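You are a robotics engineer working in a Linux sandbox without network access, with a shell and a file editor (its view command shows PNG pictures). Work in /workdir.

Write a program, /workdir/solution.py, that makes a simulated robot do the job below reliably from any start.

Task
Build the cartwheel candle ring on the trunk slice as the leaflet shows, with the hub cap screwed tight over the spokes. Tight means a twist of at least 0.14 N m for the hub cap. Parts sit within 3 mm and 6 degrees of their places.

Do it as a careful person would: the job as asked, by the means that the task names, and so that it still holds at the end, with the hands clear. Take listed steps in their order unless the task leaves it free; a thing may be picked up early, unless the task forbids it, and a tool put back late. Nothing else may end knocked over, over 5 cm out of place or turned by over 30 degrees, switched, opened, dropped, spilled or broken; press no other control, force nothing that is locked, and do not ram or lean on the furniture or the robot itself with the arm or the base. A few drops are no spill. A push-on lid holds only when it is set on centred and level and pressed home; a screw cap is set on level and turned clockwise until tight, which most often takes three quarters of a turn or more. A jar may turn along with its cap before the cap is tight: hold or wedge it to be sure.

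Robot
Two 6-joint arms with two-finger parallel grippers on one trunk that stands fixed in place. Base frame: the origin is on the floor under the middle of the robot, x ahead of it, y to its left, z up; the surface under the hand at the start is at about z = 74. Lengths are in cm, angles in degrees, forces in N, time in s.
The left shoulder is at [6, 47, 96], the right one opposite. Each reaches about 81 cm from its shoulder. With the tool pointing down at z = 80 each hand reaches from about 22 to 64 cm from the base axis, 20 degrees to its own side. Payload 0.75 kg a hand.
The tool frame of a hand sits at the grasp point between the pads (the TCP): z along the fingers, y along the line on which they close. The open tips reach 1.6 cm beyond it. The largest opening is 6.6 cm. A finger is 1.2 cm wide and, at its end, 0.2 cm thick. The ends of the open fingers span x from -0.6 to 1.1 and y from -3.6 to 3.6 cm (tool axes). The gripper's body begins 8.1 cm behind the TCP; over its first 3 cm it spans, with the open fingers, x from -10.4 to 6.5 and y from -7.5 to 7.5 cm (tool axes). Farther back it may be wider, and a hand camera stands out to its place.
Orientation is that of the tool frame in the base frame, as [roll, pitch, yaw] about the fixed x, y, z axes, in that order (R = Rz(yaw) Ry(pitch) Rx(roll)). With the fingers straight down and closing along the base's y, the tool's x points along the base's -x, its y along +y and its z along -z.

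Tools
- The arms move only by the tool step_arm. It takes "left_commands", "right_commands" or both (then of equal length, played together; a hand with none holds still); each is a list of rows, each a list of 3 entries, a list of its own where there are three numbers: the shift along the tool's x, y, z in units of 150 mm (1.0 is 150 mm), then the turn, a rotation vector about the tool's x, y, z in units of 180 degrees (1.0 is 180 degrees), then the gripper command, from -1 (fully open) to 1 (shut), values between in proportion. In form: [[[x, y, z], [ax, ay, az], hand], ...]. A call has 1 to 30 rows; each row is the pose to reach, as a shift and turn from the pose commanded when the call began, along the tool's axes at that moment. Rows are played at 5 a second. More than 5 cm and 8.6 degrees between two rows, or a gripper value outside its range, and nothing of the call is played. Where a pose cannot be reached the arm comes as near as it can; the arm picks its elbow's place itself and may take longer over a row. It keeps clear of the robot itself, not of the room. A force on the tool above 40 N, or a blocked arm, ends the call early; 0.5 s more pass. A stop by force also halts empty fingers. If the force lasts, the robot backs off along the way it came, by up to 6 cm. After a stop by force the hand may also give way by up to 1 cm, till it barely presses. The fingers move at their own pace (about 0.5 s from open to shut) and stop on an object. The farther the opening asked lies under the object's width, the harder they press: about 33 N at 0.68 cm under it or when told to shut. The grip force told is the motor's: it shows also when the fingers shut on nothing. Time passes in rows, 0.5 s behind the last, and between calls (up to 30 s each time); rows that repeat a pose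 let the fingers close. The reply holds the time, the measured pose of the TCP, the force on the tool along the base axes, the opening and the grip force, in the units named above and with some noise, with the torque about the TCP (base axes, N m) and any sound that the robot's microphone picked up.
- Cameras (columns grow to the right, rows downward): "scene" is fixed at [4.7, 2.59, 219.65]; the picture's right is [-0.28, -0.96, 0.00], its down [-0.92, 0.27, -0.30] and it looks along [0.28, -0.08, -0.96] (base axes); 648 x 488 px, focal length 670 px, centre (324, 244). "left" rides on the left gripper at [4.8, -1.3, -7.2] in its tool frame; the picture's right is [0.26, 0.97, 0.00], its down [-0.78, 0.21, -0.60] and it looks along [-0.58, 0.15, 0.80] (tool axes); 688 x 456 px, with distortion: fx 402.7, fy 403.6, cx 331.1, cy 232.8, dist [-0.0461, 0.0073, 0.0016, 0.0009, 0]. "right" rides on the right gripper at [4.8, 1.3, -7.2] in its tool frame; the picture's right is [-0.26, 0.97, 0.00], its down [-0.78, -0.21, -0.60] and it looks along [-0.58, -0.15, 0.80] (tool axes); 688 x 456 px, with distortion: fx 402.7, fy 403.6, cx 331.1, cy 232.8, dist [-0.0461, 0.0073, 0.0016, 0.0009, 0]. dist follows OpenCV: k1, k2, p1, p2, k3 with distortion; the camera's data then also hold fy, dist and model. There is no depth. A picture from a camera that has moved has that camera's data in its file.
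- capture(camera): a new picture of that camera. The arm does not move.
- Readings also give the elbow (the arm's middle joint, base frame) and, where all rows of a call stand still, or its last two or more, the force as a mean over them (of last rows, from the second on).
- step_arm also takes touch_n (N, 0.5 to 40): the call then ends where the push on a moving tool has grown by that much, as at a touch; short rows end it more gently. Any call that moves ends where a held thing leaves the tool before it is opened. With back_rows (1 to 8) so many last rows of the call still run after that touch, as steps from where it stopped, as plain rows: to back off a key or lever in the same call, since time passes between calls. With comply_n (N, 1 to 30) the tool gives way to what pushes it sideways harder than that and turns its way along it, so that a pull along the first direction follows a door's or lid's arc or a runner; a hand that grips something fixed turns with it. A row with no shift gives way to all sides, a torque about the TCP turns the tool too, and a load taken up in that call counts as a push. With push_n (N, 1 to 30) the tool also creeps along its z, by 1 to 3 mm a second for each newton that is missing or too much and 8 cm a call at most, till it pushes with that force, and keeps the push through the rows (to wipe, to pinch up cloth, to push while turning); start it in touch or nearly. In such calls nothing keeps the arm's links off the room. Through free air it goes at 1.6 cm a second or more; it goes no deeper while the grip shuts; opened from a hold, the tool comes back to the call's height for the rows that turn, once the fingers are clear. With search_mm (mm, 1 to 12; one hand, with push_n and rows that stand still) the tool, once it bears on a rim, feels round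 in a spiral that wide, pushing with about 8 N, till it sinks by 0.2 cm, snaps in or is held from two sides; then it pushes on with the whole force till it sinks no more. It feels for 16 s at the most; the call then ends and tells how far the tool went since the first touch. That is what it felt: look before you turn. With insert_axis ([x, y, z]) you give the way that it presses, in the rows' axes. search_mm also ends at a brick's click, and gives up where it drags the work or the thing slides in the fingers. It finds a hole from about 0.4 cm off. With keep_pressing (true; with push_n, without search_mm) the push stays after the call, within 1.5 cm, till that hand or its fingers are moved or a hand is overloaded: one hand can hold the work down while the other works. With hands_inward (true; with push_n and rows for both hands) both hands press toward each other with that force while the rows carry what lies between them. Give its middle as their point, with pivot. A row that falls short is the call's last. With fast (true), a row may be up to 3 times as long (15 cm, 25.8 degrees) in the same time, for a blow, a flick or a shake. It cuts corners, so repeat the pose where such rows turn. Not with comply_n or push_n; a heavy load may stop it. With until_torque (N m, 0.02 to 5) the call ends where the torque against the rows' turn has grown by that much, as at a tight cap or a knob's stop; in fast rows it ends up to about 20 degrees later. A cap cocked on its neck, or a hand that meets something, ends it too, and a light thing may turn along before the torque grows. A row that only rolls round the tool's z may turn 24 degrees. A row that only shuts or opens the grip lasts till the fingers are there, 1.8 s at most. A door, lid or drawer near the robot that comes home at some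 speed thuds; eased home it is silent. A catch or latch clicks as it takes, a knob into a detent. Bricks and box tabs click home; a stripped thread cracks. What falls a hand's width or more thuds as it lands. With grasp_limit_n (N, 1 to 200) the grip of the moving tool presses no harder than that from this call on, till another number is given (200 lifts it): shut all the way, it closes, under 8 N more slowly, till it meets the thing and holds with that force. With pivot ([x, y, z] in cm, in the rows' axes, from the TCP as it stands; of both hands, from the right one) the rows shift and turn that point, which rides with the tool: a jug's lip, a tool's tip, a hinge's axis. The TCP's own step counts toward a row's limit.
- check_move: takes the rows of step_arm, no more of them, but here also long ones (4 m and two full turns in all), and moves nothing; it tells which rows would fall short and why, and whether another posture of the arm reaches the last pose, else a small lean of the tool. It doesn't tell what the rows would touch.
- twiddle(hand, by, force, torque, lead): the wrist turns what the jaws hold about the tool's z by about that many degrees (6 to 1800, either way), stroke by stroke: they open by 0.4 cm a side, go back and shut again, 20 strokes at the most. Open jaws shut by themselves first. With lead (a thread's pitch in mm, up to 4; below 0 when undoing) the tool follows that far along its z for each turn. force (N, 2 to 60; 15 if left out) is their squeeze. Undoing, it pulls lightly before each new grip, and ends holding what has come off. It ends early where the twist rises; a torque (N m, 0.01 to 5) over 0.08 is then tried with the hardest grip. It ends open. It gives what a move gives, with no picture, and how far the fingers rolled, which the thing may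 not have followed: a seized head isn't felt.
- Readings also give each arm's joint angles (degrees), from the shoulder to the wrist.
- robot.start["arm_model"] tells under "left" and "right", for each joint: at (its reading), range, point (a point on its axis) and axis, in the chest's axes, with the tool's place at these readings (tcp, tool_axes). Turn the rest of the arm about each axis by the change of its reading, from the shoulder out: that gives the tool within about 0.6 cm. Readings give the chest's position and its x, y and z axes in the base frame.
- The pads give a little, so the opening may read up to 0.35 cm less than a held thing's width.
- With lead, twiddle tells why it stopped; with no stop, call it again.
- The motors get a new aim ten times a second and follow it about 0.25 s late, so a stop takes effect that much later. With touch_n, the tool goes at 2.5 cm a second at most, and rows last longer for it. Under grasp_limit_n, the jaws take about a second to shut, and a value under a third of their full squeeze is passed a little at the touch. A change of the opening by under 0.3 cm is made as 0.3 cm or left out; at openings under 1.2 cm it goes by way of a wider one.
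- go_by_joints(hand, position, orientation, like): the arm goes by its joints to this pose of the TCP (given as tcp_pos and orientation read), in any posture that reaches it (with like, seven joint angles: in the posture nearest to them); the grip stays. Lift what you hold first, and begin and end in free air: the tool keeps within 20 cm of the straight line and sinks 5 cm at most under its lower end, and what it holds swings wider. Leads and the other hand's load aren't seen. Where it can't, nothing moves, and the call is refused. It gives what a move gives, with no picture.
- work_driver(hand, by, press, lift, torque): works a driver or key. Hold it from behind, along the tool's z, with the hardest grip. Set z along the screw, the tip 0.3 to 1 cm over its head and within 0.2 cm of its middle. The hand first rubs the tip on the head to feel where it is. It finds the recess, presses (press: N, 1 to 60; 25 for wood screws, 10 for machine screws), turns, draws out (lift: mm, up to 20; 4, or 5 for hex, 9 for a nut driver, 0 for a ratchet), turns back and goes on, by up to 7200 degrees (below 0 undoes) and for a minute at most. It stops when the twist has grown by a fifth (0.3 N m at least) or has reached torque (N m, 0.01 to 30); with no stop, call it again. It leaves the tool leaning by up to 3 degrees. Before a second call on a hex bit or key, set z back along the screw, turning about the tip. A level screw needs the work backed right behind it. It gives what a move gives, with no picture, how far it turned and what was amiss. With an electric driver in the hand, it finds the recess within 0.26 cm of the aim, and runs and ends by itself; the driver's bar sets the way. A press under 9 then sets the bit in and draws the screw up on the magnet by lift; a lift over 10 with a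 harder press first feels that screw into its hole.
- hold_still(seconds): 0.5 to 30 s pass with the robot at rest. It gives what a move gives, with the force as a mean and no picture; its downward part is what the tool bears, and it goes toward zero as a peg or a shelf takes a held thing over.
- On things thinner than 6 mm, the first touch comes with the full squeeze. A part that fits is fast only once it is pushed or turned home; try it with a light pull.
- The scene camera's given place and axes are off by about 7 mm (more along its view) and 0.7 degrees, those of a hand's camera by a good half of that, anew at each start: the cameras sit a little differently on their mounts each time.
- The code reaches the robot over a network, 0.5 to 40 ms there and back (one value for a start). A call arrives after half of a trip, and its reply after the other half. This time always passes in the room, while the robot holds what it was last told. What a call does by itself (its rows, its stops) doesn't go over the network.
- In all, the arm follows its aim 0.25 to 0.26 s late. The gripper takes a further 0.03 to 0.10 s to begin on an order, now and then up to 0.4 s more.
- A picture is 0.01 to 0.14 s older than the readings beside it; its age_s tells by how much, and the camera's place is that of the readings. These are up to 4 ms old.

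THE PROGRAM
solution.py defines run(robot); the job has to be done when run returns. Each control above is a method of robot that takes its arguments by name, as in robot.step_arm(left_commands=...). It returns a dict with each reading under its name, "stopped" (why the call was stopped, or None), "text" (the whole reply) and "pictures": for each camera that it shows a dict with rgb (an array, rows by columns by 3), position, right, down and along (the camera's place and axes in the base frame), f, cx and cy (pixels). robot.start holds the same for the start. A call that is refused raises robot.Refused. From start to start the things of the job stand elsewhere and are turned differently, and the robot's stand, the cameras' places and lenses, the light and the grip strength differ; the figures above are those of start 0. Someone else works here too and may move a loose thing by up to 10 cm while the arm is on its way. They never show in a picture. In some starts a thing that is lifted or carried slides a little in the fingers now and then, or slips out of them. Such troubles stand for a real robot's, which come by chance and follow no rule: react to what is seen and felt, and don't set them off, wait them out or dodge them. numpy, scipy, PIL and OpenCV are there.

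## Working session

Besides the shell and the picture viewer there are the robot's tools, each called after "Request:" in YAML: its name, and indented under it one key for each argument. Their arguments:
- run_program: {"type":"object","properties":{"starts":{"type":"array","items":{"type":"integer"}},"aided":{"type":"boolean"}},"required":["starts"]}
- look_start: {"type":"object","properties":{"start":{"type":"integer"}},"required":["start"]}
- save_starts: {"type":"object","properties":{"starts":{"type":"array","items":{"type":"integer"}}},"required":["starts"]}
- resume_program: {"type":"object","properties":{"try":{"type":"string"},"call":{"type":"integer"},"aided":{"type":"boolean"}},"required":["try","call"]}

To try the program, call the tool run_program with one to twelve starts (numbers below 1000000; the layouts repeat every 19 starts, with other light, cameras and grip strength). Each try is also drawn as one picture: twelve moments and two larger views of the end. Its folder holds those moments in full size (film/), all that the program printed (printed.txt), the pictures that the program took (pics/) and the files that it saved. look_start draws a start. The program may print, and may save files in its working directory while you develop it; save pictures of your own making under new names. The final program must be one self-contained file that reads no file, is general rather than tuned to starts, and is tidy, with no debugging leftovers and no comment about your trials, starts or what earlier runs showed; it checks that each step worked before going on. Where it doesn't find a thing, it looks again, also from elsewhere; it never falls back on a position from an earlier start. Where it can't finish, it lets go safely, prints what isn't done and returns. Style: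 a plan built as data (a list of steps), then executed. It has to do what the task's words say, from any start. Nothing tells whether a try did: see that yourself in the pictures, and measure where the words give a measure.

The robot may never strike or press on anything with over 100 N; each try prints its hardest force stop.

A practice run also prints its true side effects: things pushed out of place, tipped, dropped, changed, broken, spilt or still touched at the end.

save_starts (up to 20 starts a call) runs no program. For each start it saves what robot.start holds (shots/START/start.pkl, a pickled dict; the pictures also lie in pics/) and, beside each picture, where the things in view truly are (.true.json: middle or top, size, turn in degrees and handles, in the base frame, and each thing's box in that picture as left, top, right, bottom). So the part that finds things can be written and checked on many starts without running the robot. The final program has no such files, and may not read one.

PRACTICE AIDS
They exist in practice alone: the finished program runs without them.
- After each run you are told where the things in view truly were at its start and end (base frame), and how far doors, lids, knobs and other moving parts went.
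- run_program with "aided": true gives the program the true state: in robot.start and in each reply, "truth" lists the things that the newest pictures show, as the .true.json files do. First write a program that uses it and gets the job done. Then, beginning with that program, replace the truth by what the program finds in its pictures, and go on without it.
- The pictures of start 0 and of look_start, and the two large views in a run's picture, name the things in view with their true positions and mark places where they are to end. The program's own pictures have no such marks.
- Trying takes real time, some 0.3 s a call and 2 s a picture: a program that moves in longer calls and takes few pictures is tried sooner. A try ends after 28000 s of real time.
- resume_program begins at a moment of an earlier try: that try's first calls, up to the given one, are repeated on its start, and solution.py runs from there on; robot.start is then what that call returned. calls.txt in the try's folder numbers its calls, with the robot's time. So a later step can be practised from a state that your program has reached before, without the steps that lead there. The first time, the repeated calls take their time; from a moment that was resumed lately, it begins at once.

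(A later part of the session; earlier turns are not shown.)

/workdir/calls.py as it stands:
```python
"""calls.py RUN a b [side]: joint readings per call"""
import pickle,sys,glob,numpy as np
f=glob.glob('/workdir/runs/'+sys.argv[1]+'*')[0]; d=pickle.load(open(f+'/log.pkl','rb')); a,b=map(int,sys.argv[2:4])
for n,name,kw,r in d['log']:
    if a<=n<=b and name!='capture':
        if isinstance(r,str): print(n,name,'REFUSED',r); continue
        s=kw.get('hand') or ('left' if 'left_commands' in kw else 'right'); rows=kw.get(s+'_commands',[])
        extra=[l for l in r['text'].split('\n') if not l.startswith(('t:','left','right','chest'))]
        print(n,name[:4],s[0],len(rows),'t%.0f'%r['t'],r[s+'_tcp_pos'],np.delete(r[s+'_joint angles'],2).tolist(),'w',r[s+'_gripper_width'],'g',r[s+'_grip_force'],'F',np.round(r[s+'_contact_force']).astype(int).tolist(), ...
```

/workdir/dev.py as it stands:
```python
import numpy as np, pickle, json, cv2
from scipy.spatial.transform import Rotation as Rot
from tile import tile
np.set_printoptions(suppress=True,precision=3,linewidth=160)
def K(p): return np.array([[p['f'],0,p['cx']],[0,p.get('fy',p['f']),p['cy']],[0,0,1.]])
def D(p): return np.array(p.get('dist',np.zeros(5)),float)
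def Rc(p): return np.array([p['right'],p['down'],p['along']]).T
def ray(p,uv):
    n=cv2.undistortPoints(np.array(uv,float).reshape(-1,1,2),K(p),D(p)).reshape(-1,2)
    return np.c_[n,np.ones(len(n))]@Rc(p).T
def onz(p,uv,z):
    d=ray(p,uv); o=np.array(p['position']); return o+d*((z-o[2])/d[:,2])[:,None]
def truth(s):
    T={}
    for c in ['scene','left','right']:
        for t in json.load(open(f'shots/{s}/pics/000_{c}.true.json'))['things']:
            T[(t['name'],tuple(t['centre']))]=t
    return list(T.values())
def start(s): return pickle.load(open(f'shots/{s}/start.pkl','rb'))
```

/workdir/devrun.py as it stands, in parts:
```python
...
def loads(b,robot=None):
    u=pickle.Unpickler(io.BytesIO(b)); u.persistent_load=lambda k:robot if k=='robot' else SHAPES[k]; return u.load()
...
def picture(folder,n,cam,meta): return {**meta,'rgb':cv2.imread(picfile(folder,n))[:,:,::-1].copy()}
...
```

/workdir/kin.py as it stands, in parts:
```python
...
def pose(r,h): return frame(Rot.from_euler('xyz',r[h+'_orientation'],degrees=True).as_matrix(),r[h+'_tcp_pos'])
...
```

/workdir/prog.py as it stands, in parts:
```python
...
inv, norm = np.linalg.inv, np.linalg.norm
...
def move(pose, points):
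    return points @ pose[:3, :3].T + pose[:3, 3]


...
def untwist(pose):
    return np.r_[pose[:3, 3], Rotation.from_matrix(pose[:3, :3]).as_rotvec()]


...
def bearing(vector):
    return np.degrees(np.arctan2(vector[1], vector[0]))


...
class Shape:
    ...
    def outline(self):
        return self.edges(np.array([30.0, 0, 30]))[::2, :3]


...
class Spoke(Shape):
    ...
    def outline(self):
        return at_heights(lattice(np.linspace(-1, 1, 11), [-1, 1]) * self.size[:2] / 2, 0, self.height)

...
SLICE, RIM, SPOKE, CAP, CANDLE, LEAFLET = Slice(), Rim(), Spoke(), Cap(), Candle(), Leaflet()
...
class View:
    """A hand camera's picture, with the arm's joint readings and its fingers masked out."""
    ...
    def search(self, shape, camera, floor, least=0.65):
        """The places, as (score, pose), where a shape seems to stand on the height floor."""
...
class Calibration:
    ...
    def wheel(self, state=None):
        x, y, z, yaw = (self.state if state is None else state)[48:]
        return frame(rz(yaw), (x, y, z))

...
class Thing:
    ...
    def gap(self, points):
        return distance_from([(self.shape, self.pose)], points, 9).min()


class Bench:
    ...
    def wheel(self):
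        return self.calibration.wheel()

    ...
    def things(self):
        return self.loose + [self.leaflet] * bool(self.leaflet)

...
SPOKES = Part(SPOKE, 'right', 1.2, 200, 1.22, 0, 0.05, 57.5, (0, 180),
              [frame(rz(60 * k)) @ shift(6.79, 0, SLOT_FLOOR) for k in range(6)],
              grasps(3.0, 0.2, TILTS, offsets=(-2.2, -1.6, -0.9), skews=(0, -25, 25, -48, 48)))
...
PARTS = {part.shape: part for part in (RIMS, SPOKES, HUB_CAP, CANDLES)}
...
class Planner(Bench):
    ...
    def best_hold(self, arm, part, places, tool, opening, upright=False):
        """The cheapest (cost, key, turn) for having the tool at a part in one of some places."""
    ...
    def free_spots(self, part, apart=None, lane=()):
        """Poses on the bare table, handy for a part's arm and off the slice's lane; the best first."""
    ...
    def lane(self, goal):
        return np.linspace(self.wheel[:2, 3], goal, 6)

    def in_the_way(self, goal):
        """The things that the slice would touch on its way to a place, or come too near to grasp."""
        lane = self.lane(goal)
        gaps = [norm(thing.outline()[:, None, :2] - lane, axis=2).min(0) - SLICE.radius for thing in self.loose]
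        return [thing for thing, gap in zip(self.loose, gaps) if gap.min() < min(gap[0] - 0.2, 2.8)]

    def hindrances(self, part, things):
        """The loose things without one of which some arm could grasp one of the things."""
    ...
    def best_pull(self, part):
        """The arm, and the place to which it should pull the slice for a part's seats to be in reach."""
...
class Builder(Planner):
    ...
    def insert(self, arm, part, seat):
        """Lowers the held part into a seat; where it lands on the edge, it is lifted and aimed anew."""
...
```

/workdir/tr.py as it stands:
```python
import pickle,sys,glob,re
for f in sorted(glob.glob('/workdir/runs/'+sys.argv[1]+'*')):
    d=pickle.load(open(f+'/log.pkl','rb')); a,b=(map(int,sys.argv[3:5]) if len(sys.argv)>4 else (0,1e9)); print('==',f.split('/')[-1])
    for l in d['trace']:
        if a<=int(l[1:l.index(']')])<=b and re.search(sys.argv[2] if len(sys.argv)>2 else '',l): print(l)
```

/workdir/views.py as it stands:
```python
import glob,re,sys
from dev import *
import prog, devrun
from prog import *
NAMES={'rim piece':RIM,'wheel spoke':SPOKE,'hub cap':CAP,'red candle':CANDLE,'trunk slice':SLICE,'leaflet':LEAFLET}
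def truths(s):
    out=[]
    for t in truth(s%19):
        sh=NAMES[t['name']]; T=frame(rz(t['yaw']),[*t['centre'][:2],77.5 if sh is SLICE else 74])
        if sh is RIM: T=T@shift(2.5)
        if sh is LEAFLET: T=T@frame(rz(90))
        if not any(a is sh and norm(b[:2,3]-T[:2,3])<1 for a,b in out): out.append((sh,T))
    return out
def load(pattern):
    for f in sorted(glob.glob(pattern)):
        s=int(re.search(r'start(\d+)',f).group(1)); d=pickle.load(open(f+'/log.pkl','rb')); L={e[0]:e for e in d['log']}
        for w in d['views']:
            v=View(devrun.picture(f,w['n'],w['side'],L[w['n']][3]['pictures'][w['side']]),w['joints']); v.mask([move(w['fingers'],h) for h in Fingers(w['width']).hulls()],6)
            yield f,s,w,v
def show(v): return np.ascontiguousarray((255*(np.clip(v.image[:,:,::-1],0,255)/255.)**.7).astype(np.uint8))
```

```bash
cd /workdir && python3 tr.py 027_start56 '' 435 476 | cut -c1-130; python3 calls.py 027_start56 438 460 | cut -c1-150; python3 ov.py 027_start56 426 439 444 447 449 456
```

```text
== 027_start56
[435] HUNT fallen [30.64 -3.47 78.81] lean 9
[435] HUNT missing False
[435] checkpoint spoke 8 t 700
[435] pick spoke right [31. -3.] tilt 0 cost 1.8 open 3.0 
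[439]     thing (0.13 0.13 -0.15|0.2 -0.1 -0.4) dz 4.78 score 0.30
[442]     settled (-0.08 0.01 -0.02|0.1 0.0 0.1)
[445]   load 3 w 1.10 (-0.42 0.01 0.03|0.0 3.6 -0.3) score 0.24/17
[445]  insert at 50
[447]   load 3 w 1.10 (0.33 -0.01 0.10|-0.1 0.3 0.2) score 0.45/32
[447]   wheel True (0.01 0.12 0.06|0.0 0.0 0.0) score 0.24/93
[449]   wheel False (-0.00 -0.00 -0.00|-0.0 0.0 -0.0) score 0.19/77
[451]   load 2 w 1.10 (-0.01 0.02 0.05|0.2 0.6 0.6) score 0.58/41
[451] wheel at [36.66 -6.82 77.36 33.75]
[453]     gap -0.08 0.16 1.85 | -0.08 0.20 1.83 F 6
[455]     gap 0.02 0.12 1.89 | 0.02 0.17 1.86 F 7
[457]     gap 0.05 0.10 1.85 | 0.05 0.12 1.86 F 7
[458]     gap 0.18 0.25 1.52 | 0.18 0.25 1.53 F 18
[460]   wheel False (0.00 -0.00 -0.00|-0.0 0.0 -0.0) score 0.20/86
[462]   load 3 w 1.10 (-0.05 -0.03 -0.08|0.1 3.6 -0.2) score 0.52/36
[462]   wheel False (0.00 -0.00 -0.00|-0.0 -0.0 -0.0) score 0.14/59
[462] find wheel
[466]   load 3 w 1.10 (-0.28 -0.01 0.02|0.1 1.5 0.3) score 0.39/27
[472]   load 3 w 1.10 (0.28 0.03 0.13|0.2 -2.1 -0.4) score 0.60/42
[474] FAIL the trunk slice is not to be seen
[474] recover
[476] wheel at [36.66 -6.82 77.36 33.74]
[476] set down
438 step r 8 t708 [28.18, -2.51, 83.52] [62.8, 30.7, 90.7, 2.3, 48.0, 90.4] w 2.98 g 0.0 F [1, 1, 3] 
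440 step r 6 t710 [29.2, -2.42, 80.83] [61.7, 34.4, 90.0, 2.9, 45.2, 89.2] w 2.98 g 0.1 F [-2, -2, 3] 
441 step r 3 t711 [29.2, -2.54, 80.77] [61.7, 34.4, 90.1, 2.7, 45.3, 89.6] w 2.98 g 0.1 F [2, 4, -2] 
442 step r 3 t712 [29.14, -2.61, 80.75] [61.7, 34.4, 90.1, 2.6, 45.6, 89.6] w 2.98 g 0.1 F [5, 9, -3] 
443 step r 3 t714 [29.09, -2.73, 80.75] [61.7, 34.3, 90.1, 2.6, 45.8, 89.5] w 1.1 g 22.7 F [1, 3, 0] 
444 step r 6 t715 [29.14, -2.79, 83.11] [61.7, 31.8, 89.4, 2.3, 49.2, 89.8] w 1.1 g 23.0 F [0, 2, -8] 
446 step r 6 t717 [28.7, -2.57, 83.22] [63.1, 36.5, 80.1, -0.5, 62.2, 91.8] w 1.1 g 22.8 F [0, -1, 4] 
448 step r 3 t719 [28.87, -2.39, 83.1] [63.1, 36.9, 79.5, -0.6, 62.2, 91.0] w 1.1 g 23.5 F [-6, -8, 2] 
450 step r 14 t722 [27.0, 2.08, 92.59] [65.2, 42.4, 50.7, 4.4, 90.4, 13.1] w 1.1 g 22.3 F [-7, -17, -2] 
452 step r 14 t726 [28.95, -2.39, 83.15] [63.0, 36.8, 79.5, -0.6, 62.1, 91.4] w 1.1 g 22.6 F [1, 1, 4] 
453 step r 7 t728 [28.98, -2.4, 82.45] [63.0, 37.4, 79.9, -0.8, 61.1, 91.0] w 1.1 g 22.8 F [1, 2, 6] 
454 step r 4 t729 [29.18, -2.61, 83.11] [62.9, 36.5, 80.2, -1.2, 61.4, 91.8] w 1.1 g 23.3 F [8, 12, -5] 
455 step r 14 t732 [29.05, -2.5, 82.49] [62.9, 37.0, 80.7, -0.7, 60.3, 90.9] w 1.1 g 22.9 F [1, 1, 7] 
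456 step r 5 t734 [29.03, -2.55, 83.09] [62.9, 36.6, 80.1, -0.9, 61.5, 90.9] w 1.1 g 23.2 F [0, 1, -6] 
457 step r 16 t738 [29.05, -2.52, 82.46] [63.0, 37.2, 80.3, -1.0, 60.8, 91.2] w 1.1 g 22.7 F [0, -1, 7] 
458 step r 7 t740 [29.23, -2.47, 82.13] [62.8, 37.4, 80.6, -1.0, 59.6, 91.3] w 1.1 g 22.8 F [-1, -2, 18] 
459 step r 6 t741 [29.37, -2.59, 82.81] [62.6, 36.9, 80.2, -1.1, 60.9, 90.8] w 1.1 g 23.4 F [4, 6, -10] Traceback (most recent call last):
  File "/workdir/ov.py", line 5, in <module>
    side=L[n][2]['camera']; v=View(devrun.picture(f,n,side,L[n][3]['pictures'][side]),None); v.open=cv2.imdecode(d['masks'][n],0) if n in d.get('masks',{}) else v.open; im=show(v); best={}
         ~~~~~~~^^^^^^^^^^
KeyError: 'camera'
```

```bash
cd /workdir && python3 ov.py 027_start56 426 439 445 447 460 476
```

```text
(no output)
```

View /workdir/tmp/a.png

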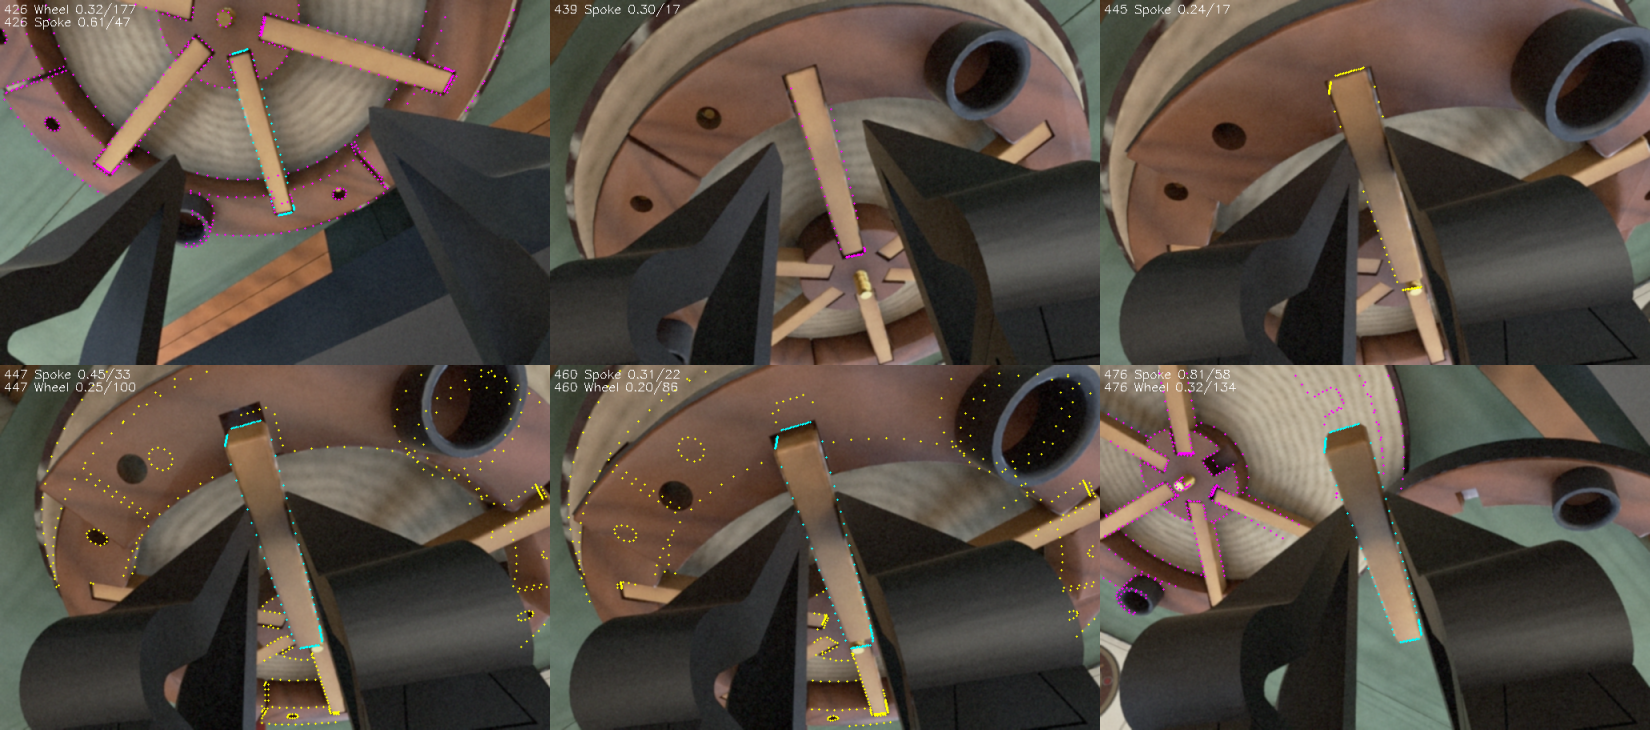

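```bash
cd /workdir && python3 tr.py 027_start39 '' 0 75 | cut -c1-150 | head -20; python3 - <<'EOF'
import pickle,devrun,numpy as np
from prog import *
for s in (39,41):
    d=pickle.load(open('runs/027_start%d/log.pkl'%s,'rb'))
    ns=[n for n,b in d['fits'] if isinstance(devrun.loads(b)[0],Wheel)]
    n0=ns[0]; print(s,n0)
    out=[]
    for n,b in d['fits']:
        sh,g,sc,ot,r=devrun.loads(b)
        if isinstance(sh,Wheel) and n==n0: out.append('%.0f:%.2f/%.0f'%(bearing((inv(devrun.loads(d['fits'][0][1])[1]) @ r[0])[:,0]) if 0 else bearing(r[0][:,0]),r[2],r[3]))
    print(' '.join(out))
    print([ '%d:%.2f/%.0f'%(n,*devrun.loads(b)[4][2:]) for n,b in d['fits'] if n0<n<35 and isinstance(devrun.loads(b)[0],Wheel)])
EOF
python3 ov.py 027_start39 6 8 10 18
```

```text
== 027_start39
[2] find wheel
[22] cal left [ 0.07 -0.09 -0.32  2.64  2.21  3.13] wheel [ 44.78   0.92  77.76 -33.9 ]
[35] cal right [ 0.07 -0.5  -0.46  0.9   2.18  2.37] wheel [ 43.99   0.4   77.92 -35.08]
[53] survey ccchssssss [ 24. -66.  92.  40.]
[66] survey ccchrrrssssss [ 24. -66.  92.  67.]
[66] checkpoint rim piece 0 t 82
[66] pick rim piece left [60. 33.] tilt 0 cost 2.2 open 4.8 
[70]     thing (-0.08 0.03 0.11|0.0 0.0 0.2) dz 0.09 score 0.39
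[71]     settled (-0.05 0.06 -0.04|0.1 -0.0 -0.3)
[74]   load 2 w 2.87 (0.06 0.12 -0.06|0.5 0.3 0.6) score 0.40/39
[74]  insert at 53
39 6
127:0.14/46 112:0.12/37 100:0.13/39 93:0.13/38 84:0.15/45 65:0.13/40 56:0.13/43 50:0.12/40 41:0.14/46 34:0.12/41 26:0.13/43 20:0.15/50 14:0.16/52 7:0.13/43 -0:0.14/45
['10:0.14/47', '10:0.13/41', '10:0.13/39', '10:0.57/160', '10:0.15/44', '10:0.12/37', '10:0.13/43', '10:0.13/42', '10:0.13/45', '10:0.12/41', '10:0.12/40', '10:0.15/49', '10:0.14/46', '10:0.13/43', '10:0.14/46', '12:0.54/163', '14:0.56/157', '16:0.52/145', '18:0.59/151', '20:0.55/147', '22:0.59/143', '25:0.54/172', '27:0.52/160', '29:0.58/148', '31:0.59/158', '33:0.48/143']
41 6
120:0.25/89 116:0.26/91 82:0.44/156 82:0.45/156 82:0.44/156 82:0.45/156 52:0.27/91 44:0.27/88 40:0.33/107 21:0.59/199 21:0.59/198 21:0.59/198 21:0.59/198 4:0.33/114 4:0.32/113
['8:0.60/185', '10:0.62/166', '12:0.62/155', '14:0.64/191', '16:0.63/179', '18:0.63/175', '21:0.71/222', '23:0.69/196', '25:0.69/217', '27:0.70/185', '29:0.69/166', '31:0.68/188']
```

View /workdir/tmp/a.png

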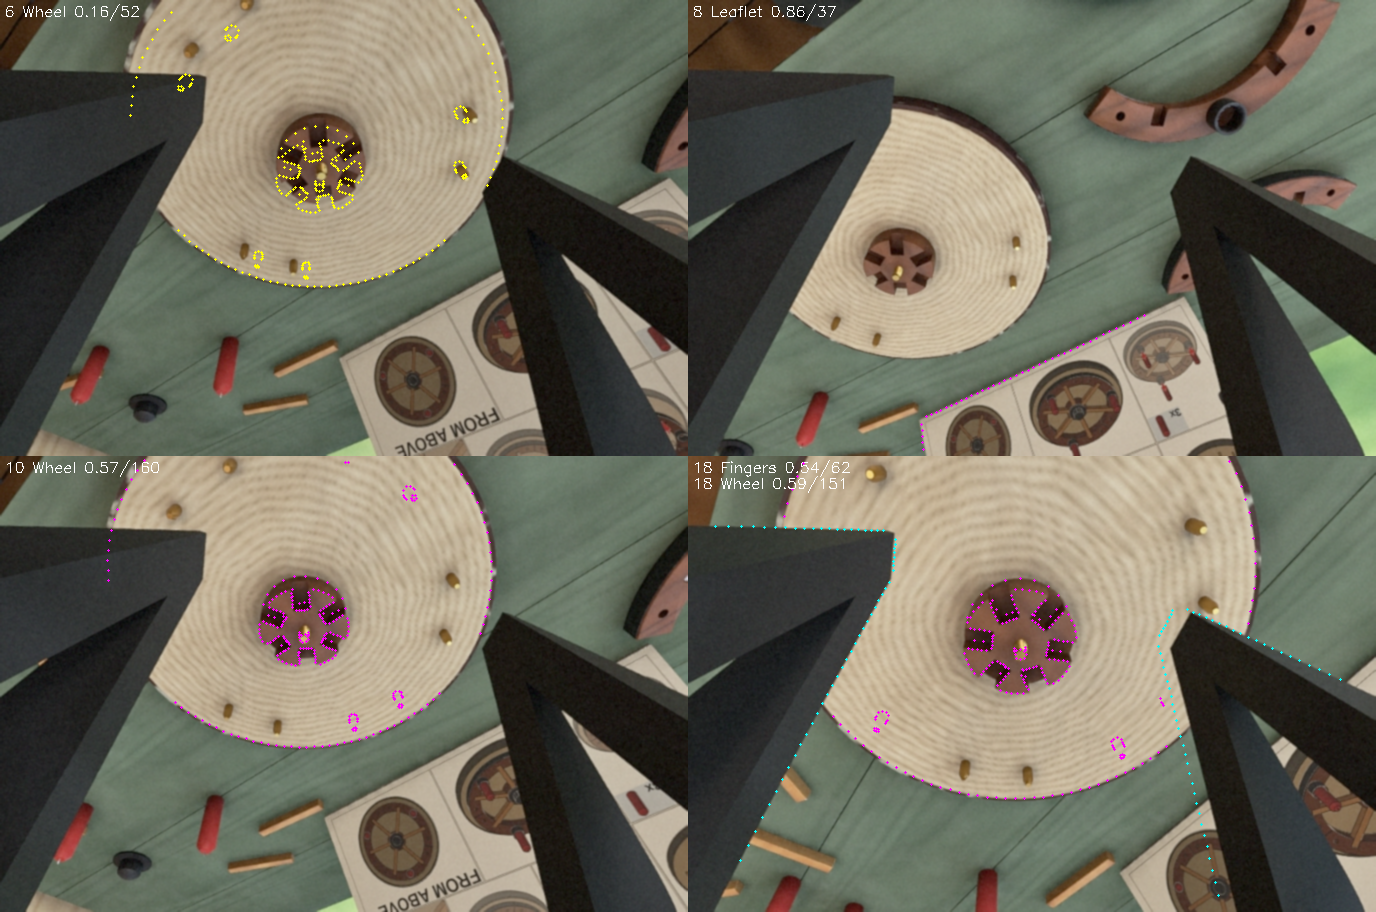

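```bash
cd /workdir && cat > tmp/p52.py <<'EOF'
import sys; sys.path.insert(0,'/workdir')
import pickle,devrun,numpy as np,time
from prog import *
d=pickle.load(open('runs/027_start52/log.pkl','rb'))
b=devrun.loads(d['checks'][283],None)
for t in b.things(): print(t.shape.name,t.pose[:3,3].round(1),'%.0f'%bearing(t.pose[:,0]))
print(b.extent, b.wheel[:3,3])
arm,goal=b.best_pull(SPOKES); bl=b.in_the_way(goal); lane=b.lane(goal)
print(goal,[t.pose[:2,3] for t in bl])
t=bl[0]
print('gaps',norm(t.outline()[:,None,:2]-lane,axis=2).min(0)-15.5)
sp=b.free_spots(SPOKES,t,lane); print(len(sp))
for a in b.arms.values(): print(a.side,sum(bool(b.best_hold(a,SPOKES,{0:t.pose},g.pose,g.opening)) for g in SPOKES.grasps))
print([ (h.shape.name,h.pose[:2,3]) for h in b.hindrances(SPOKES,[t])])
EOF
python3 tmp/p52.py; python3 ov.py 027_start52 283 286
```

```text
spoke [ 40.  -46.8  73.8] 46
spoke [ 36.6 -28.9  73.6] 101
spoke [ 55.8 -17.6  73.7] 94
hub cap [ 58.9 -37.6  73.8] -0
spoke [ 54.1 -49.6  74. ] 177
candle [ 44.9 -39.2  74. ] 0
candle [ 50.8 -42.5  73.9] -0
spoke [ 48.3 -31.6  73.9] 147
candle [ 50.6 -24.9  73.8] -0
leaflet [87.   6.2 74. ] 2
[[ 30.  -62. ]
 [ 98.4  67.6]] [50.01  8.62 77.45]
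[42.01 -4.38] [array([ 55.77, -17.55])]
gaps [ 6.21  4.15  2.37  0.96  0.04 -0.31]
31
left 0
right 0
[]
```

View /workdir/runs/027_start52/film.png

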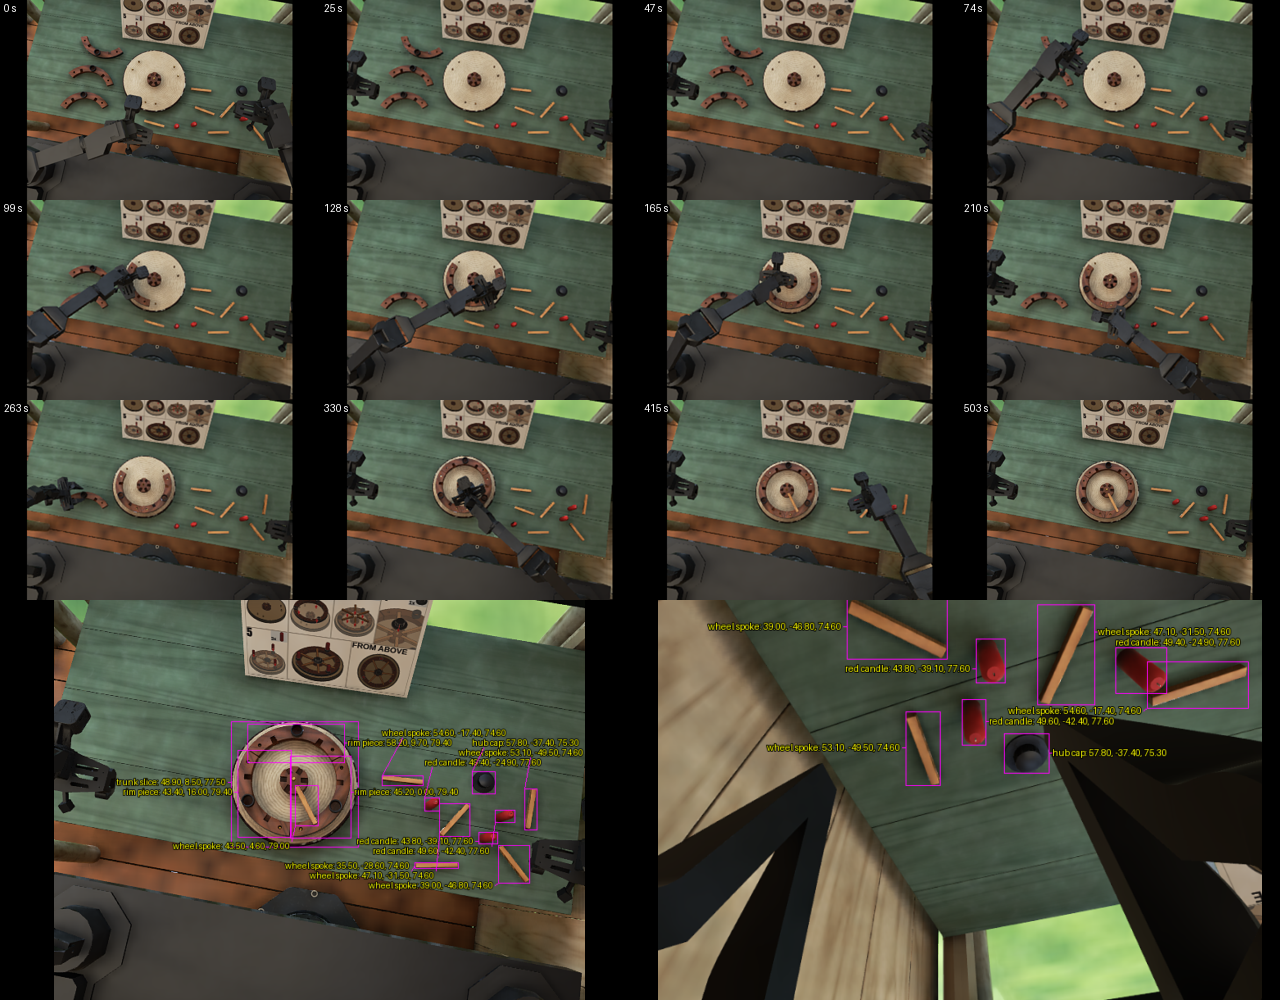

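```bash
cd /workdir && python3 tr.py 027_start49 '' 219 272 | cut -c1-130 | grep -v HUNT | head -40; python3 calls.py 027_start49 224 231 | cut -c1-150; python3 ov.py 027_start49 223 229 249 271
```

```text
== 027_start49
[219]  seated True (-0.03 -0.00 -0.01|-0.1 -0.2 0.4) score 0.47/73
[219] checkpoint rim piece 2 t 322
[219] pick rim piece left [52. 41.] tilt 32 cost 7.5 open 4.8 
[223]     thing (-0.00 -0.03 -0.06|0.0 0.0 -0.2) dz 0.07 score 0.43
[227]     settled (-0.04 -0.03 -0.05|0.1 -0.2 0.2)
[229] JUMP left [  2.83  26.8  111.61 -49.28  32.36 -82.12] [  2.79  25.74 111.   -49.39  32.39 -82.11]
[230] FAIL the left arm was stopped: stopped in row 7 (left hand): the held thing left the tool; the 
[230] recover
[234] wheel at [41.64 -3.1  77.4  38.1 ]
[236]   wheel by colour True
[240]   wheel by colour True
[240] checkpoint rim piece 2 t 363
[240] pick rim piece left [51. 40.] tilt 32 cost 7.5 open 4.8 
[244]     thing (-0.07 -0.08 0.10|0.0 0.0 0.1) dz 0.11 score 0.41
[247]     settled (0.00 -0.03 0.00|-0.0 0.0 0.2)
[249] JUMP left [  2.96  27.48 110.91 -48.43  33.74 -81.26] [  2.92  26.47 110.39 -48.5   33.71 -81.3 ]
[250] FAIL the left arm was stopped: stopped in row 7 (left hand): the held thing left the tool; the 
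[250] recover
[254] wheel at [41.63 -3.1  77.38 38.1 ]
[256]   wheel by colour True
[260]   wheel by colour True
[260] checkpoint rim piece 2 t 399
[260] pick rim piece left [52. 40.] tilt 32 cost 7.5 open 4.8 
[264]     thing (-0.06 -0.08 0.10|0.0 0.0 0.0) dz 0.12 score 0.43
[268]     settled (0.03 0.00 0.03|0.1 0.2 0.2)
[271]   load 2 w 2.93 (0.04 -0.02 -0.03|0.1 -0.2 0.0) score 0.45/40
[271]  insert at 68
224 step l 6 t333 [51.04, 41.06, 77.55] [-3.0, 31.2, 111.4, 54.8, 30.6, 75.9] w 4.77 g 0.0 F [-7, 0, 5] 
225 step l 4 t334 [51.06, 41.04, 77.81] [-2.8, 30.6, 111.7, 54.5, 30.0, 76.4] w 4.77 g 0.0 F [10, 1, -7] 
226 step l 4 t336 [50.82, 40.91, 77.65] [-2.9, 30.8, 111.9, 55.1, 30.6, 75.7] w 4.77 g 0.0 F [-1, -1, 2] 
227 step l 3 t337 [50.77, 41.12, 77.54] [-2.9, 30.8, 111.9, 54.4, 30.1, 76.4] w 4.77 g 0.1 F [3, -1, 2] 
228 step l 3 t338 [50.79, 41.12, 77.52] [-2.8, 30.8, 112.0, 54.4, 30.0, 76.4] w 2.93 g 29.1 F [3, -1, 4] 
229 step l 7 t341 [51.13, 41.11, 80.36] [-2.9, 26.9, 111.5, 49.5, 32.4, 81.9] w 0.0 g 22.4 F [2, 0, 0] stopped in row 7 (left hand): the held thing le
230 go_b l 0 t341 [51.14, 41.1, 80.38] [-2.9, 26.9, 111.5, 49.5, 32.4, 81.7] w 0.0 g 22.5 F [-3, -1, -2] 
231 step l 3 t343 [51.16, 41.1, 80.41] [-2.9, 26.9, 111.4, 49.5, 32.4, 81.7] w 3.01 g 0.1 F [-3, 0, -1] Traceback (most recent call last):
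  File "/workdir/ov.py", line 5, in <module>
    side=L[n][2]['camera']; v=View(devrun.picture(f,n,side,L[n][3]['pictures'][side]),None); v.open=cv2.imdecode(d['masks'][n],0) if n in d.get('masks',{}) else v.open; im=show(v); best={}
         ~~~~~~~^^^^^^^^^^
KeyError: 'camera'
```

```bash
cd /workdir && python3 - <<'EOF'
import pickle,re,glob
for f in sorted(glob.glob('runs/02[67]*')):
    d=pickle.load(open(f+'/log.pkl','rb')); out=[]; side=None; cur=None; T=d['trace']
    for i,l in enumerate(T):
        m=re.search(r'pull (left|right)',l)
        if m: side=m.group(1)[0].upper(); cur='stud'
        m=re.search(r'pick (\w+)',l)
        if m: cur=m.group(1)
        m=re.search(r'along pads (\S+) tilt (\S+) w (\S+)',l)
        if m: out.append('%s%s/%s%s'%(side,m.group(2),m.group(1),'X' if float(m.group(3))<.3 else ''))
        if ('held thing left' in l or 'slipped out' in l) and 'hauled' not in T[i+1]: out.append('DROP:'+cur)
    print(f[5:],' '.join(out))
EOF
```

```text
026_start20 
026_start23 
026_start24 
026_start28 DROP:stud DROP:stud DROP:stud
026_start33 Traceback (most recent call last):
  File "<stdin>", line 11, in <module>
IndexError: list index out of range
```

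```bash
cd /workdir && python3 - <<'EOF'
import pickle,re,glob
for f in sorted(glob.glob('runs/027*')):
    d=pickle.load(open(f+'/log.pkl','rb')); out=[]; side=None; cur=None; T=d['trace']+['']
    for i,l in enumerate(T):
        m=re.search(r'pull (left|right)',l)
        if m: side=m.group(1)[0].upper(); cur='stud'
        m=re.search(r'pick (\w+)',l)
        if m: cur=m.group(1)
        m=re.search(r'along pads (\S+) tilt (\S+) w (\S+)',l)
        if m: out.append('%s%s/%s%s'%(side,m.group(2),m.group(1),'X' if float(m.group(3))<.3 else ''))
        if ('held thing left' in l or 'slipped out' in l) and 'hauled' not in T[i+1]: out.append('DROP:'+cur)
    print(f[9:],' '.join(out))
EOF
python3 calls.py 027_start41 105 112 | cut -c1-250;  python3 calls.py 027_start48 347 355 | cut -c1-150
```

```text
start39 
start41 L40/0.9X L40/0.9X L40/0.7X L32/0.7X L32/0.5 DROP:rim R8/0.1
start43 L32/0.5 R32/0.8 R24/0.5 R0/0.1
start46 R24/0.5X R24/0.4
start47 R8/0.2 L40/0.9X L40/0.7 L32/0.6 L16/0.2 R8/0.1
start48 DROP:rim L32/0.2 R41/1.0 R32/0.8 R24/0.7 R16/0.1
start49 L48/0.6X L32/0.7X L32/0.4 DROP:rim DROP:rim
start50 L24/0.4 R40/0.8 R32/0.6 R8/0.2
start52 L24/0.2X L32/0.4 R48/1.0
start53 R24/0.6 R16/0.1
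start55 R32/0.3X R24/0.1 L40/0.9X L40/0.8X L32/0.7X L32/0.4 L16/0.2 R24/0.1 R8/0.1
start56 R32/0.7 R24/0.3 R0/0.1 R0/0.0 R0/0.0
105 step l 17 t140 [46.05, -7.98, 85.35] [59.2, 53.8, 52.1, -28.0, 41.6, 40.2] w 2.62 g 0.1 F [-9, 14, 3] 
107 step l 8 t142 [48.88, -9.59, 81.43] [57.7, 67.1, 33.4, -24.8, 46.0, 35.1] w 2.62 g 0.1 F [-13, 19, 3] 
108 step l 3 t143 [48.96, -9.58, 81.44] [57.7, 67.6, 32.3, -24.8, 46.7, 35.1] w 2.62 g 0.1 F [-7, 14, 3] 
109 step l 3 t144 [48.97, -9.56, 81.44] [57.7, 67.9, 31.7, -24.7, 47.3, 34.9] w 0.73 g 29.8 F [-12, 20, 3] 
110 step l 10 t147 [46.39, -6.87, 81.22] [58.3, 55.5, 57.2, -31.5, 35.3, 44.4] w 0.0 g 21.7 F [-3, 6, -1] stopped in row 10 (left hand): the held thing left the tool; the commanded pose is now the measured one
111 go_b l 0 t148 [46.34, -6.86, 81.19] [58.3, 55.5, 57.2, -31.3, 35.4, 44.3] w 0.0 g 21.9 F [1, -2, -1] 
112 step l 3 t149 [46.34, -6.86, 81.2] [58.3, 55.4, 57.2, -31.2, 35.3, 44.3] w 0.0 g 21.6 F [2, -5, -1] 
347 step r 14 t534 [49.36, 4.8, 86.69] [44.3, 50.7, 56.7, 32.5, 39.3, -42.3] w 2.58 g 0.1 F [-11, -10, 2] 
349 step r 8 t536 [50.29, 7.25, 82.53] [45.4, 61.0, 44.3, 30.3, 40.6, -39.0] w 2.58 g 0.0 F [-16, -16, 2] 
350 step r 3 t537 [50.29, 7.27, 82.48] [45.4, 61.3, 43.9, 30.2, 40.8, -38.8] w 2.58 g 0.1 F [-15, -15, 3] 
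351 step r 3 t538 [50.37, 7.39, 82.49] [45.4, 61.6, 43.2, 30.0, 41.0, -38.5] w 2.58 g 0.1 F [-11, -12, 3] 
352 step r 5 t540 [50.54, 7.43, 82.76] [45.4, 61.4, 43.3, 29.9, 40.6, -38.4] w 2.58 g 0.1 F [20, 20, -6] 
353 step r 3 t541 [50.12, 7.66, 82.73] [45.7, 61.3, 43.8, 30.7, 40.4, -38.9] w 0.72 g 33.3 F [19, 18, 0] 
354 step r 8 t543 [48.42, 4.9, 82.66] [45.2, 52.0, 62.9, 39.5, 30.9, -49.4] w 0.72 g 33.1 F [21, 23, -3] 
355 step r 3 t544 [48.42, 4.92, 82.66] [45.2, 52.0, 63.0, 39.3, 30.7, -49.1] w 0.72 g 33.5 F [6, 5, 0] 
```

```bash
cd /workdir && python3 tr.py 027_start48 '' 107 236 | cut -c1-110 | grep -v 'wheel by\|settled\|thing'
```

```text
== 027_start48
[107]  seated True (0.01 -0.01 -0.02|-0.1 -0.8 0.0) score 0.54/68
[107] checkpoint rim piece 1 t 138
[107] pick rim piece left [35. 34.] tilt 24 cost 5.4 open 4.8 
[115]   load 2 w 2.93 (-0.02 0.05 0.03|0.2 -0.6 0.3) score 0.38/35
[115]  insert at 67
[118]   load 2 w 2.93 (0.03 -0.06 0.11|-0.2 1.7 0.5) score 0.30/28
[121]     gap -0.28 -0.15 1.94 | -0.27 -0.15 1.78 F 2
[123]     gap -0.08 0.06 2.04 | -0.09 0.06 2.04 F 3
[124]     gap -0.08 0.10 1.17 | -0.09 0.10 1.16 F 2
[125]   load 3 w 2.93 (0.11 -0.01 -0.21|-0.2 -0.6 -0.0) score 0.37/34
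[125]     gap -0.10 0.10 1.50 | -0.08 0.10 1.30 F 2
[126]     gap -0.10 0.10 0.29 | -0.05 0.10 0.16 F 10
[128]   load 2 w 2.93 (-0.00 0.00 0.02|0.1 1.8 -0.2) score 0.37/34
[129]     gap -0.25 -0.06 2.00 | -0.29 -0.06 1.96 F -1
[131]     gap 0.00 0.26 2.26 | -0.07 0.26 2.41 F 2
[133]     gap -0.17 -0.02 1.91 | -0.24 -0.02 1.87 F 4
[134]     gap -0.12 -0.02 1.22 | -0.15 -0.02 1.18 F 2
[135]     gap -0.11 0.01 1.13 | -0.14 0.01 1.24 F 2
[136]     gap -0.05 0.13 0.06 | -0.08 0.13 0.30 F 7
[139]     gap -0.05 0.01 2.05 | -0.13 0.01 1.95 F 2
[140]     gap -0.06 0.00 0.87 | -0.14 0.00 0.74 F 2
[141]     gap -0.06 0.00 0.87 | -0.14 0.00 0.74 F 2
[142]     gap -0.04 0.10 0.26 | -0.08 0.10 0.22 F 6
[144]   load 1 w 2.93 (0.02 0.00 0.02|0.0 4.6 -0.0) score 0.29/32
[144] FAIL the rim piece has slipped too far to reach its seat
[144] recover
[147]   load 2 w 2.93 (0.05 0.01 -0.06|0.1 0.3 -0.1) score 0.45/48
[147] wheel at [52.51  3.93 77.49 30.34]
[147] set down
[156] checkpoint rim piece 1 t 227
[156] pick rim piece left [49. 38.] tilt -24 cost 5.5 open 4.8 
[165]   load 2 w 2.86 (0.03 0.01 -0.02|0.1 0.2 -0.2) score 0.39/24
[165]  insert at 67
[167]   load 3 w 2.86 (0.18 0.00 0.53|0.3 -1.8 -0.2) score 0.40/27
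[170]     gap -0.16 -0.14 1.81 | -0.24 -0.14 1.76 F 2
[172]     gap -0.15 -0.24 1.65 | -0.13 -0.24 1.50 F -2
[174]     gap 0.05 0.17 2.68 | 0.04 0.17 2.79 F -1
[175]     gap -0.07 -0.05 0.78 | -0.04 -0.05 0.81 F -4
[176]     gap -0.07 -0.05 0.78 | -0.04 -0.05 0.81 F -4
[177]     gap 0.01 0.03 0.62 | -0.05 0.03 0.73 F 0
[179] FAIL the rim piece has slipped too far to reach its seat
[179] recover
[182] wheel at [52.52  3.96 77.44 30.37]
[182] set down
[191] checkpoint rim piece 1 t 280
[191] pick rim piece left [49. 31.] tilt -24 cost 5.3 open 4.8 
[202]   load 2 w 2.93 (-0.01 0.00 -0.04|-0.1 -0.2 0.1) score 0.44/33
[202]  insert at 67
[207]     gap 0.03 -0.10 1.98 | 0.03 -0.10 1.88 F -4
[208]     gap 0.07 0.08 1.95 | 0.10 0.08 1.99 F -3
[211]     gap 0.04 0.09 2.05 | 0.01 0.09 2.14 F -4
[212]     gap 0.11 0.13 1.92 | 0.06 0.12 2.06 F -2
[215]     gap 0.13 0.09 1.96 | 0.16 0.09 1.91 F -0
[216]     gap 0.00 0.20 1.49 | 0.04 0.20 1.44 F 2
[217]     gap 0.00 0.20 1.49 | 0.04 0.20 1.44 F 2
[218]     gap 0.19 0.44 0.64 | 0.62 0.43 0.93 F 11
[220]   load 3 w 2.93 (0.03 -0.03 -0.26|0.4 2.0 0.2) score 0.40/31
[221]     gap 0.02 -0.13 2.06 | -0.02 -0.13 2.00 F -4
[222]     gap 0.15 0.07 2.05 | 0.08 0.07 2.17 F -2
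[225]     gap 0.17 -0.19 1.65 | 0.14 -0.19 1.60 F 2
[227]     gap 0.03 -0.22 1.86 | 0.03 -0.23 1.61 F 0
[228]     gap -0.02 -0.14 1.03 | -0.02 -0.14 0.79 F 2
[229]     gap -0.03 -0.10 0.96 | -0.01 -0.10 0.83 F 2
[230]     gap 0.01 0.06 0.21 | 0.03 0.06 0.11 F 7
[235]  seated True (-0.05 0.05 -0.03|-0.0 -0.0 -0.1) score 0.43/71
[235] checkpoint rim piece 2 t 341
[235] pull left [52.52  3.96] -> [50.52  7.96] blockers 0
```

```bash
cd /workdir && cat views.py | head -30; cat > seatstat.py <<'EOF'
import pickle,glob,sys,devrun,numpy as np,cv2,re
from prog import *
res={}
for f in sorted(glob.glob('runs/'+sys.argv[1]+'*')):
    d=pickle.load(open(f+'/log.pkl','rb')); L={e[0]:e for e in d['log']}
    for l in d['trace']:
        if ' seated True' not in l: continue
        n=int(l[1:l.index(']')]); fs=[devrun.loads(b) for k,b in d['fits'] if k==n]
        side=L[n][2]['camera']; v=View(devrun.picture(f,n,side,L[n][3]['pictures'][side]),None); v.open=cv2.imdecode(d['masks'][n],0)
        sh,g,sc,ot,r=fs[-1]; wheel=ot[0][1] if ot[0][0] is SLICE else None
        def share(p): c=move(p,sh.core); return v.share(sh.colour,c)/max(v.share('seen',c),.01)
        res.setdefault((sh.name,'full'),[]).append((share(g),r[2],f[-2:],n))
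        if wheel is None: continue
        for seat in PARTS[sh].seats:
            p=wheel@seat
            if all(norm((o-p)[:3,3])>1 for k,o in ot+[(0,g)]) and v.share('seen',move(p,sh.core))>.8:
                fit=v.fit(sh,p,sc,ot); gap=untwist(inv(p)@fit.pose)
                res.setdefault((sh.name,'empty'),[]).append((share(p),fit.score*(norm(gap[:3])<.45),f[-2:],n))
for k,v in sorted(res.items()):
    a=np.array([x[:2] for x in v]); print(k,len(v),'colour',np.percentile(a[:,0],[0,5,50,95,100]),'fit',np.percentile(a[:,1],[0,5,50,95,100]), [x[2:] for x in sorted(v)[:3]] if k[1]=='full' else [x[2:] for x in sorted(v)[-3:]])
EOF
python3 seatstat.py 027
```

```text
import glob,re,sys
from dev import *
import prog, devrun
from prog import *
NAMES={'rim piece':RIM,'wheel spoke':SPOKE,'hub cap':CAP,'red candle':CANDLE,'trunk slice':SLICE,'leaflet':LEAFLET}
def truths(s):
    out=[]
    for t in truth(s%19):
        sh=NAMES[t['name']]; T=frame(rz(t['yaw']),[*t['centre'][:2],77.5 if sh is SLICE else 74])
        if sh is RIM: T=T@shift(2.5)
        if sh is LEAFLET: T=T@frame(rz(90))
        if not any(a is sh and norm(b[:2,3]-T[:2,3])<1 for a,b in out): out.append((sh,T))
    return out
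def load(pattern):
    for f in sorted(glob.glob(pattern)):
        s=int(re.search(r'start(\d+)',f).group(1)); d=pickle.load(open(f+'/log.pkl','rb')); L={e[0]:e for e in d['log']}
        for w in d['views']:
            v=View(devrun.picture(f,w['n'],w['side'],L[w['n']][3]['pictures'][w['side']]),w['joints']); v.mask([move(w['fingers'],h) for h in Fingers(w['width']).hulls()],6)
            yield f,s,w,v
def show(v): return np.ascontiguousarray((255*(np.clip(v.image[:,:,::-1],0,255)/255.)**.7).astype(np.uint8))
('candle', 'empty') 2 colour [0. 0. 0. 0. 0.] fit [0.02 0.02 0.05 0.08 0.08] [('50', 611), ('47', 636)]
('candle', 'full') 36 colour [0.84 0.88 0.94 1.   1.  ] fit [0.29 0.37 0.42 0.51 0.53] [('55', 793), ('53', 562), ('43', 559)]
('hub cap', 'full') 12 colour [0.94 0.95 1.   1.   1.  ] fit [0.28 0.29 0.34 0.4  0.4 ] [('55', 658), ('53', 430), ('47', 534)]
('rim piece', 'empty') 3 colour [0.03 0.03 0.05 0.06 0.06] fit [0.07 0.07 0.08 0.08 0.08] [('50', 87), ('55', 86), ('46', 85)]
('rim piece', 'full') 33 colour [0.87 0.9  0.97 1.   1.  ] fit [0.35 0.37 0.45 0.53 0.54] [('55', 86), ('47', 237), ('55', 366)]
('spoke', 'empty') 65 colour [0.   0.   0.06 0.12 0.15] fit [0.08 0.11 0.42 0.52 0.54] [('53', 298), ('43', 317), ('50', 341)]
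('spoke', 'full') 49 colour [0.83 0.89 1.   1.   1.  ] fit [0.37 0.42 0.55 0.69 0.73] [('43', 356), ('47', 431), ('47', 317)]
```

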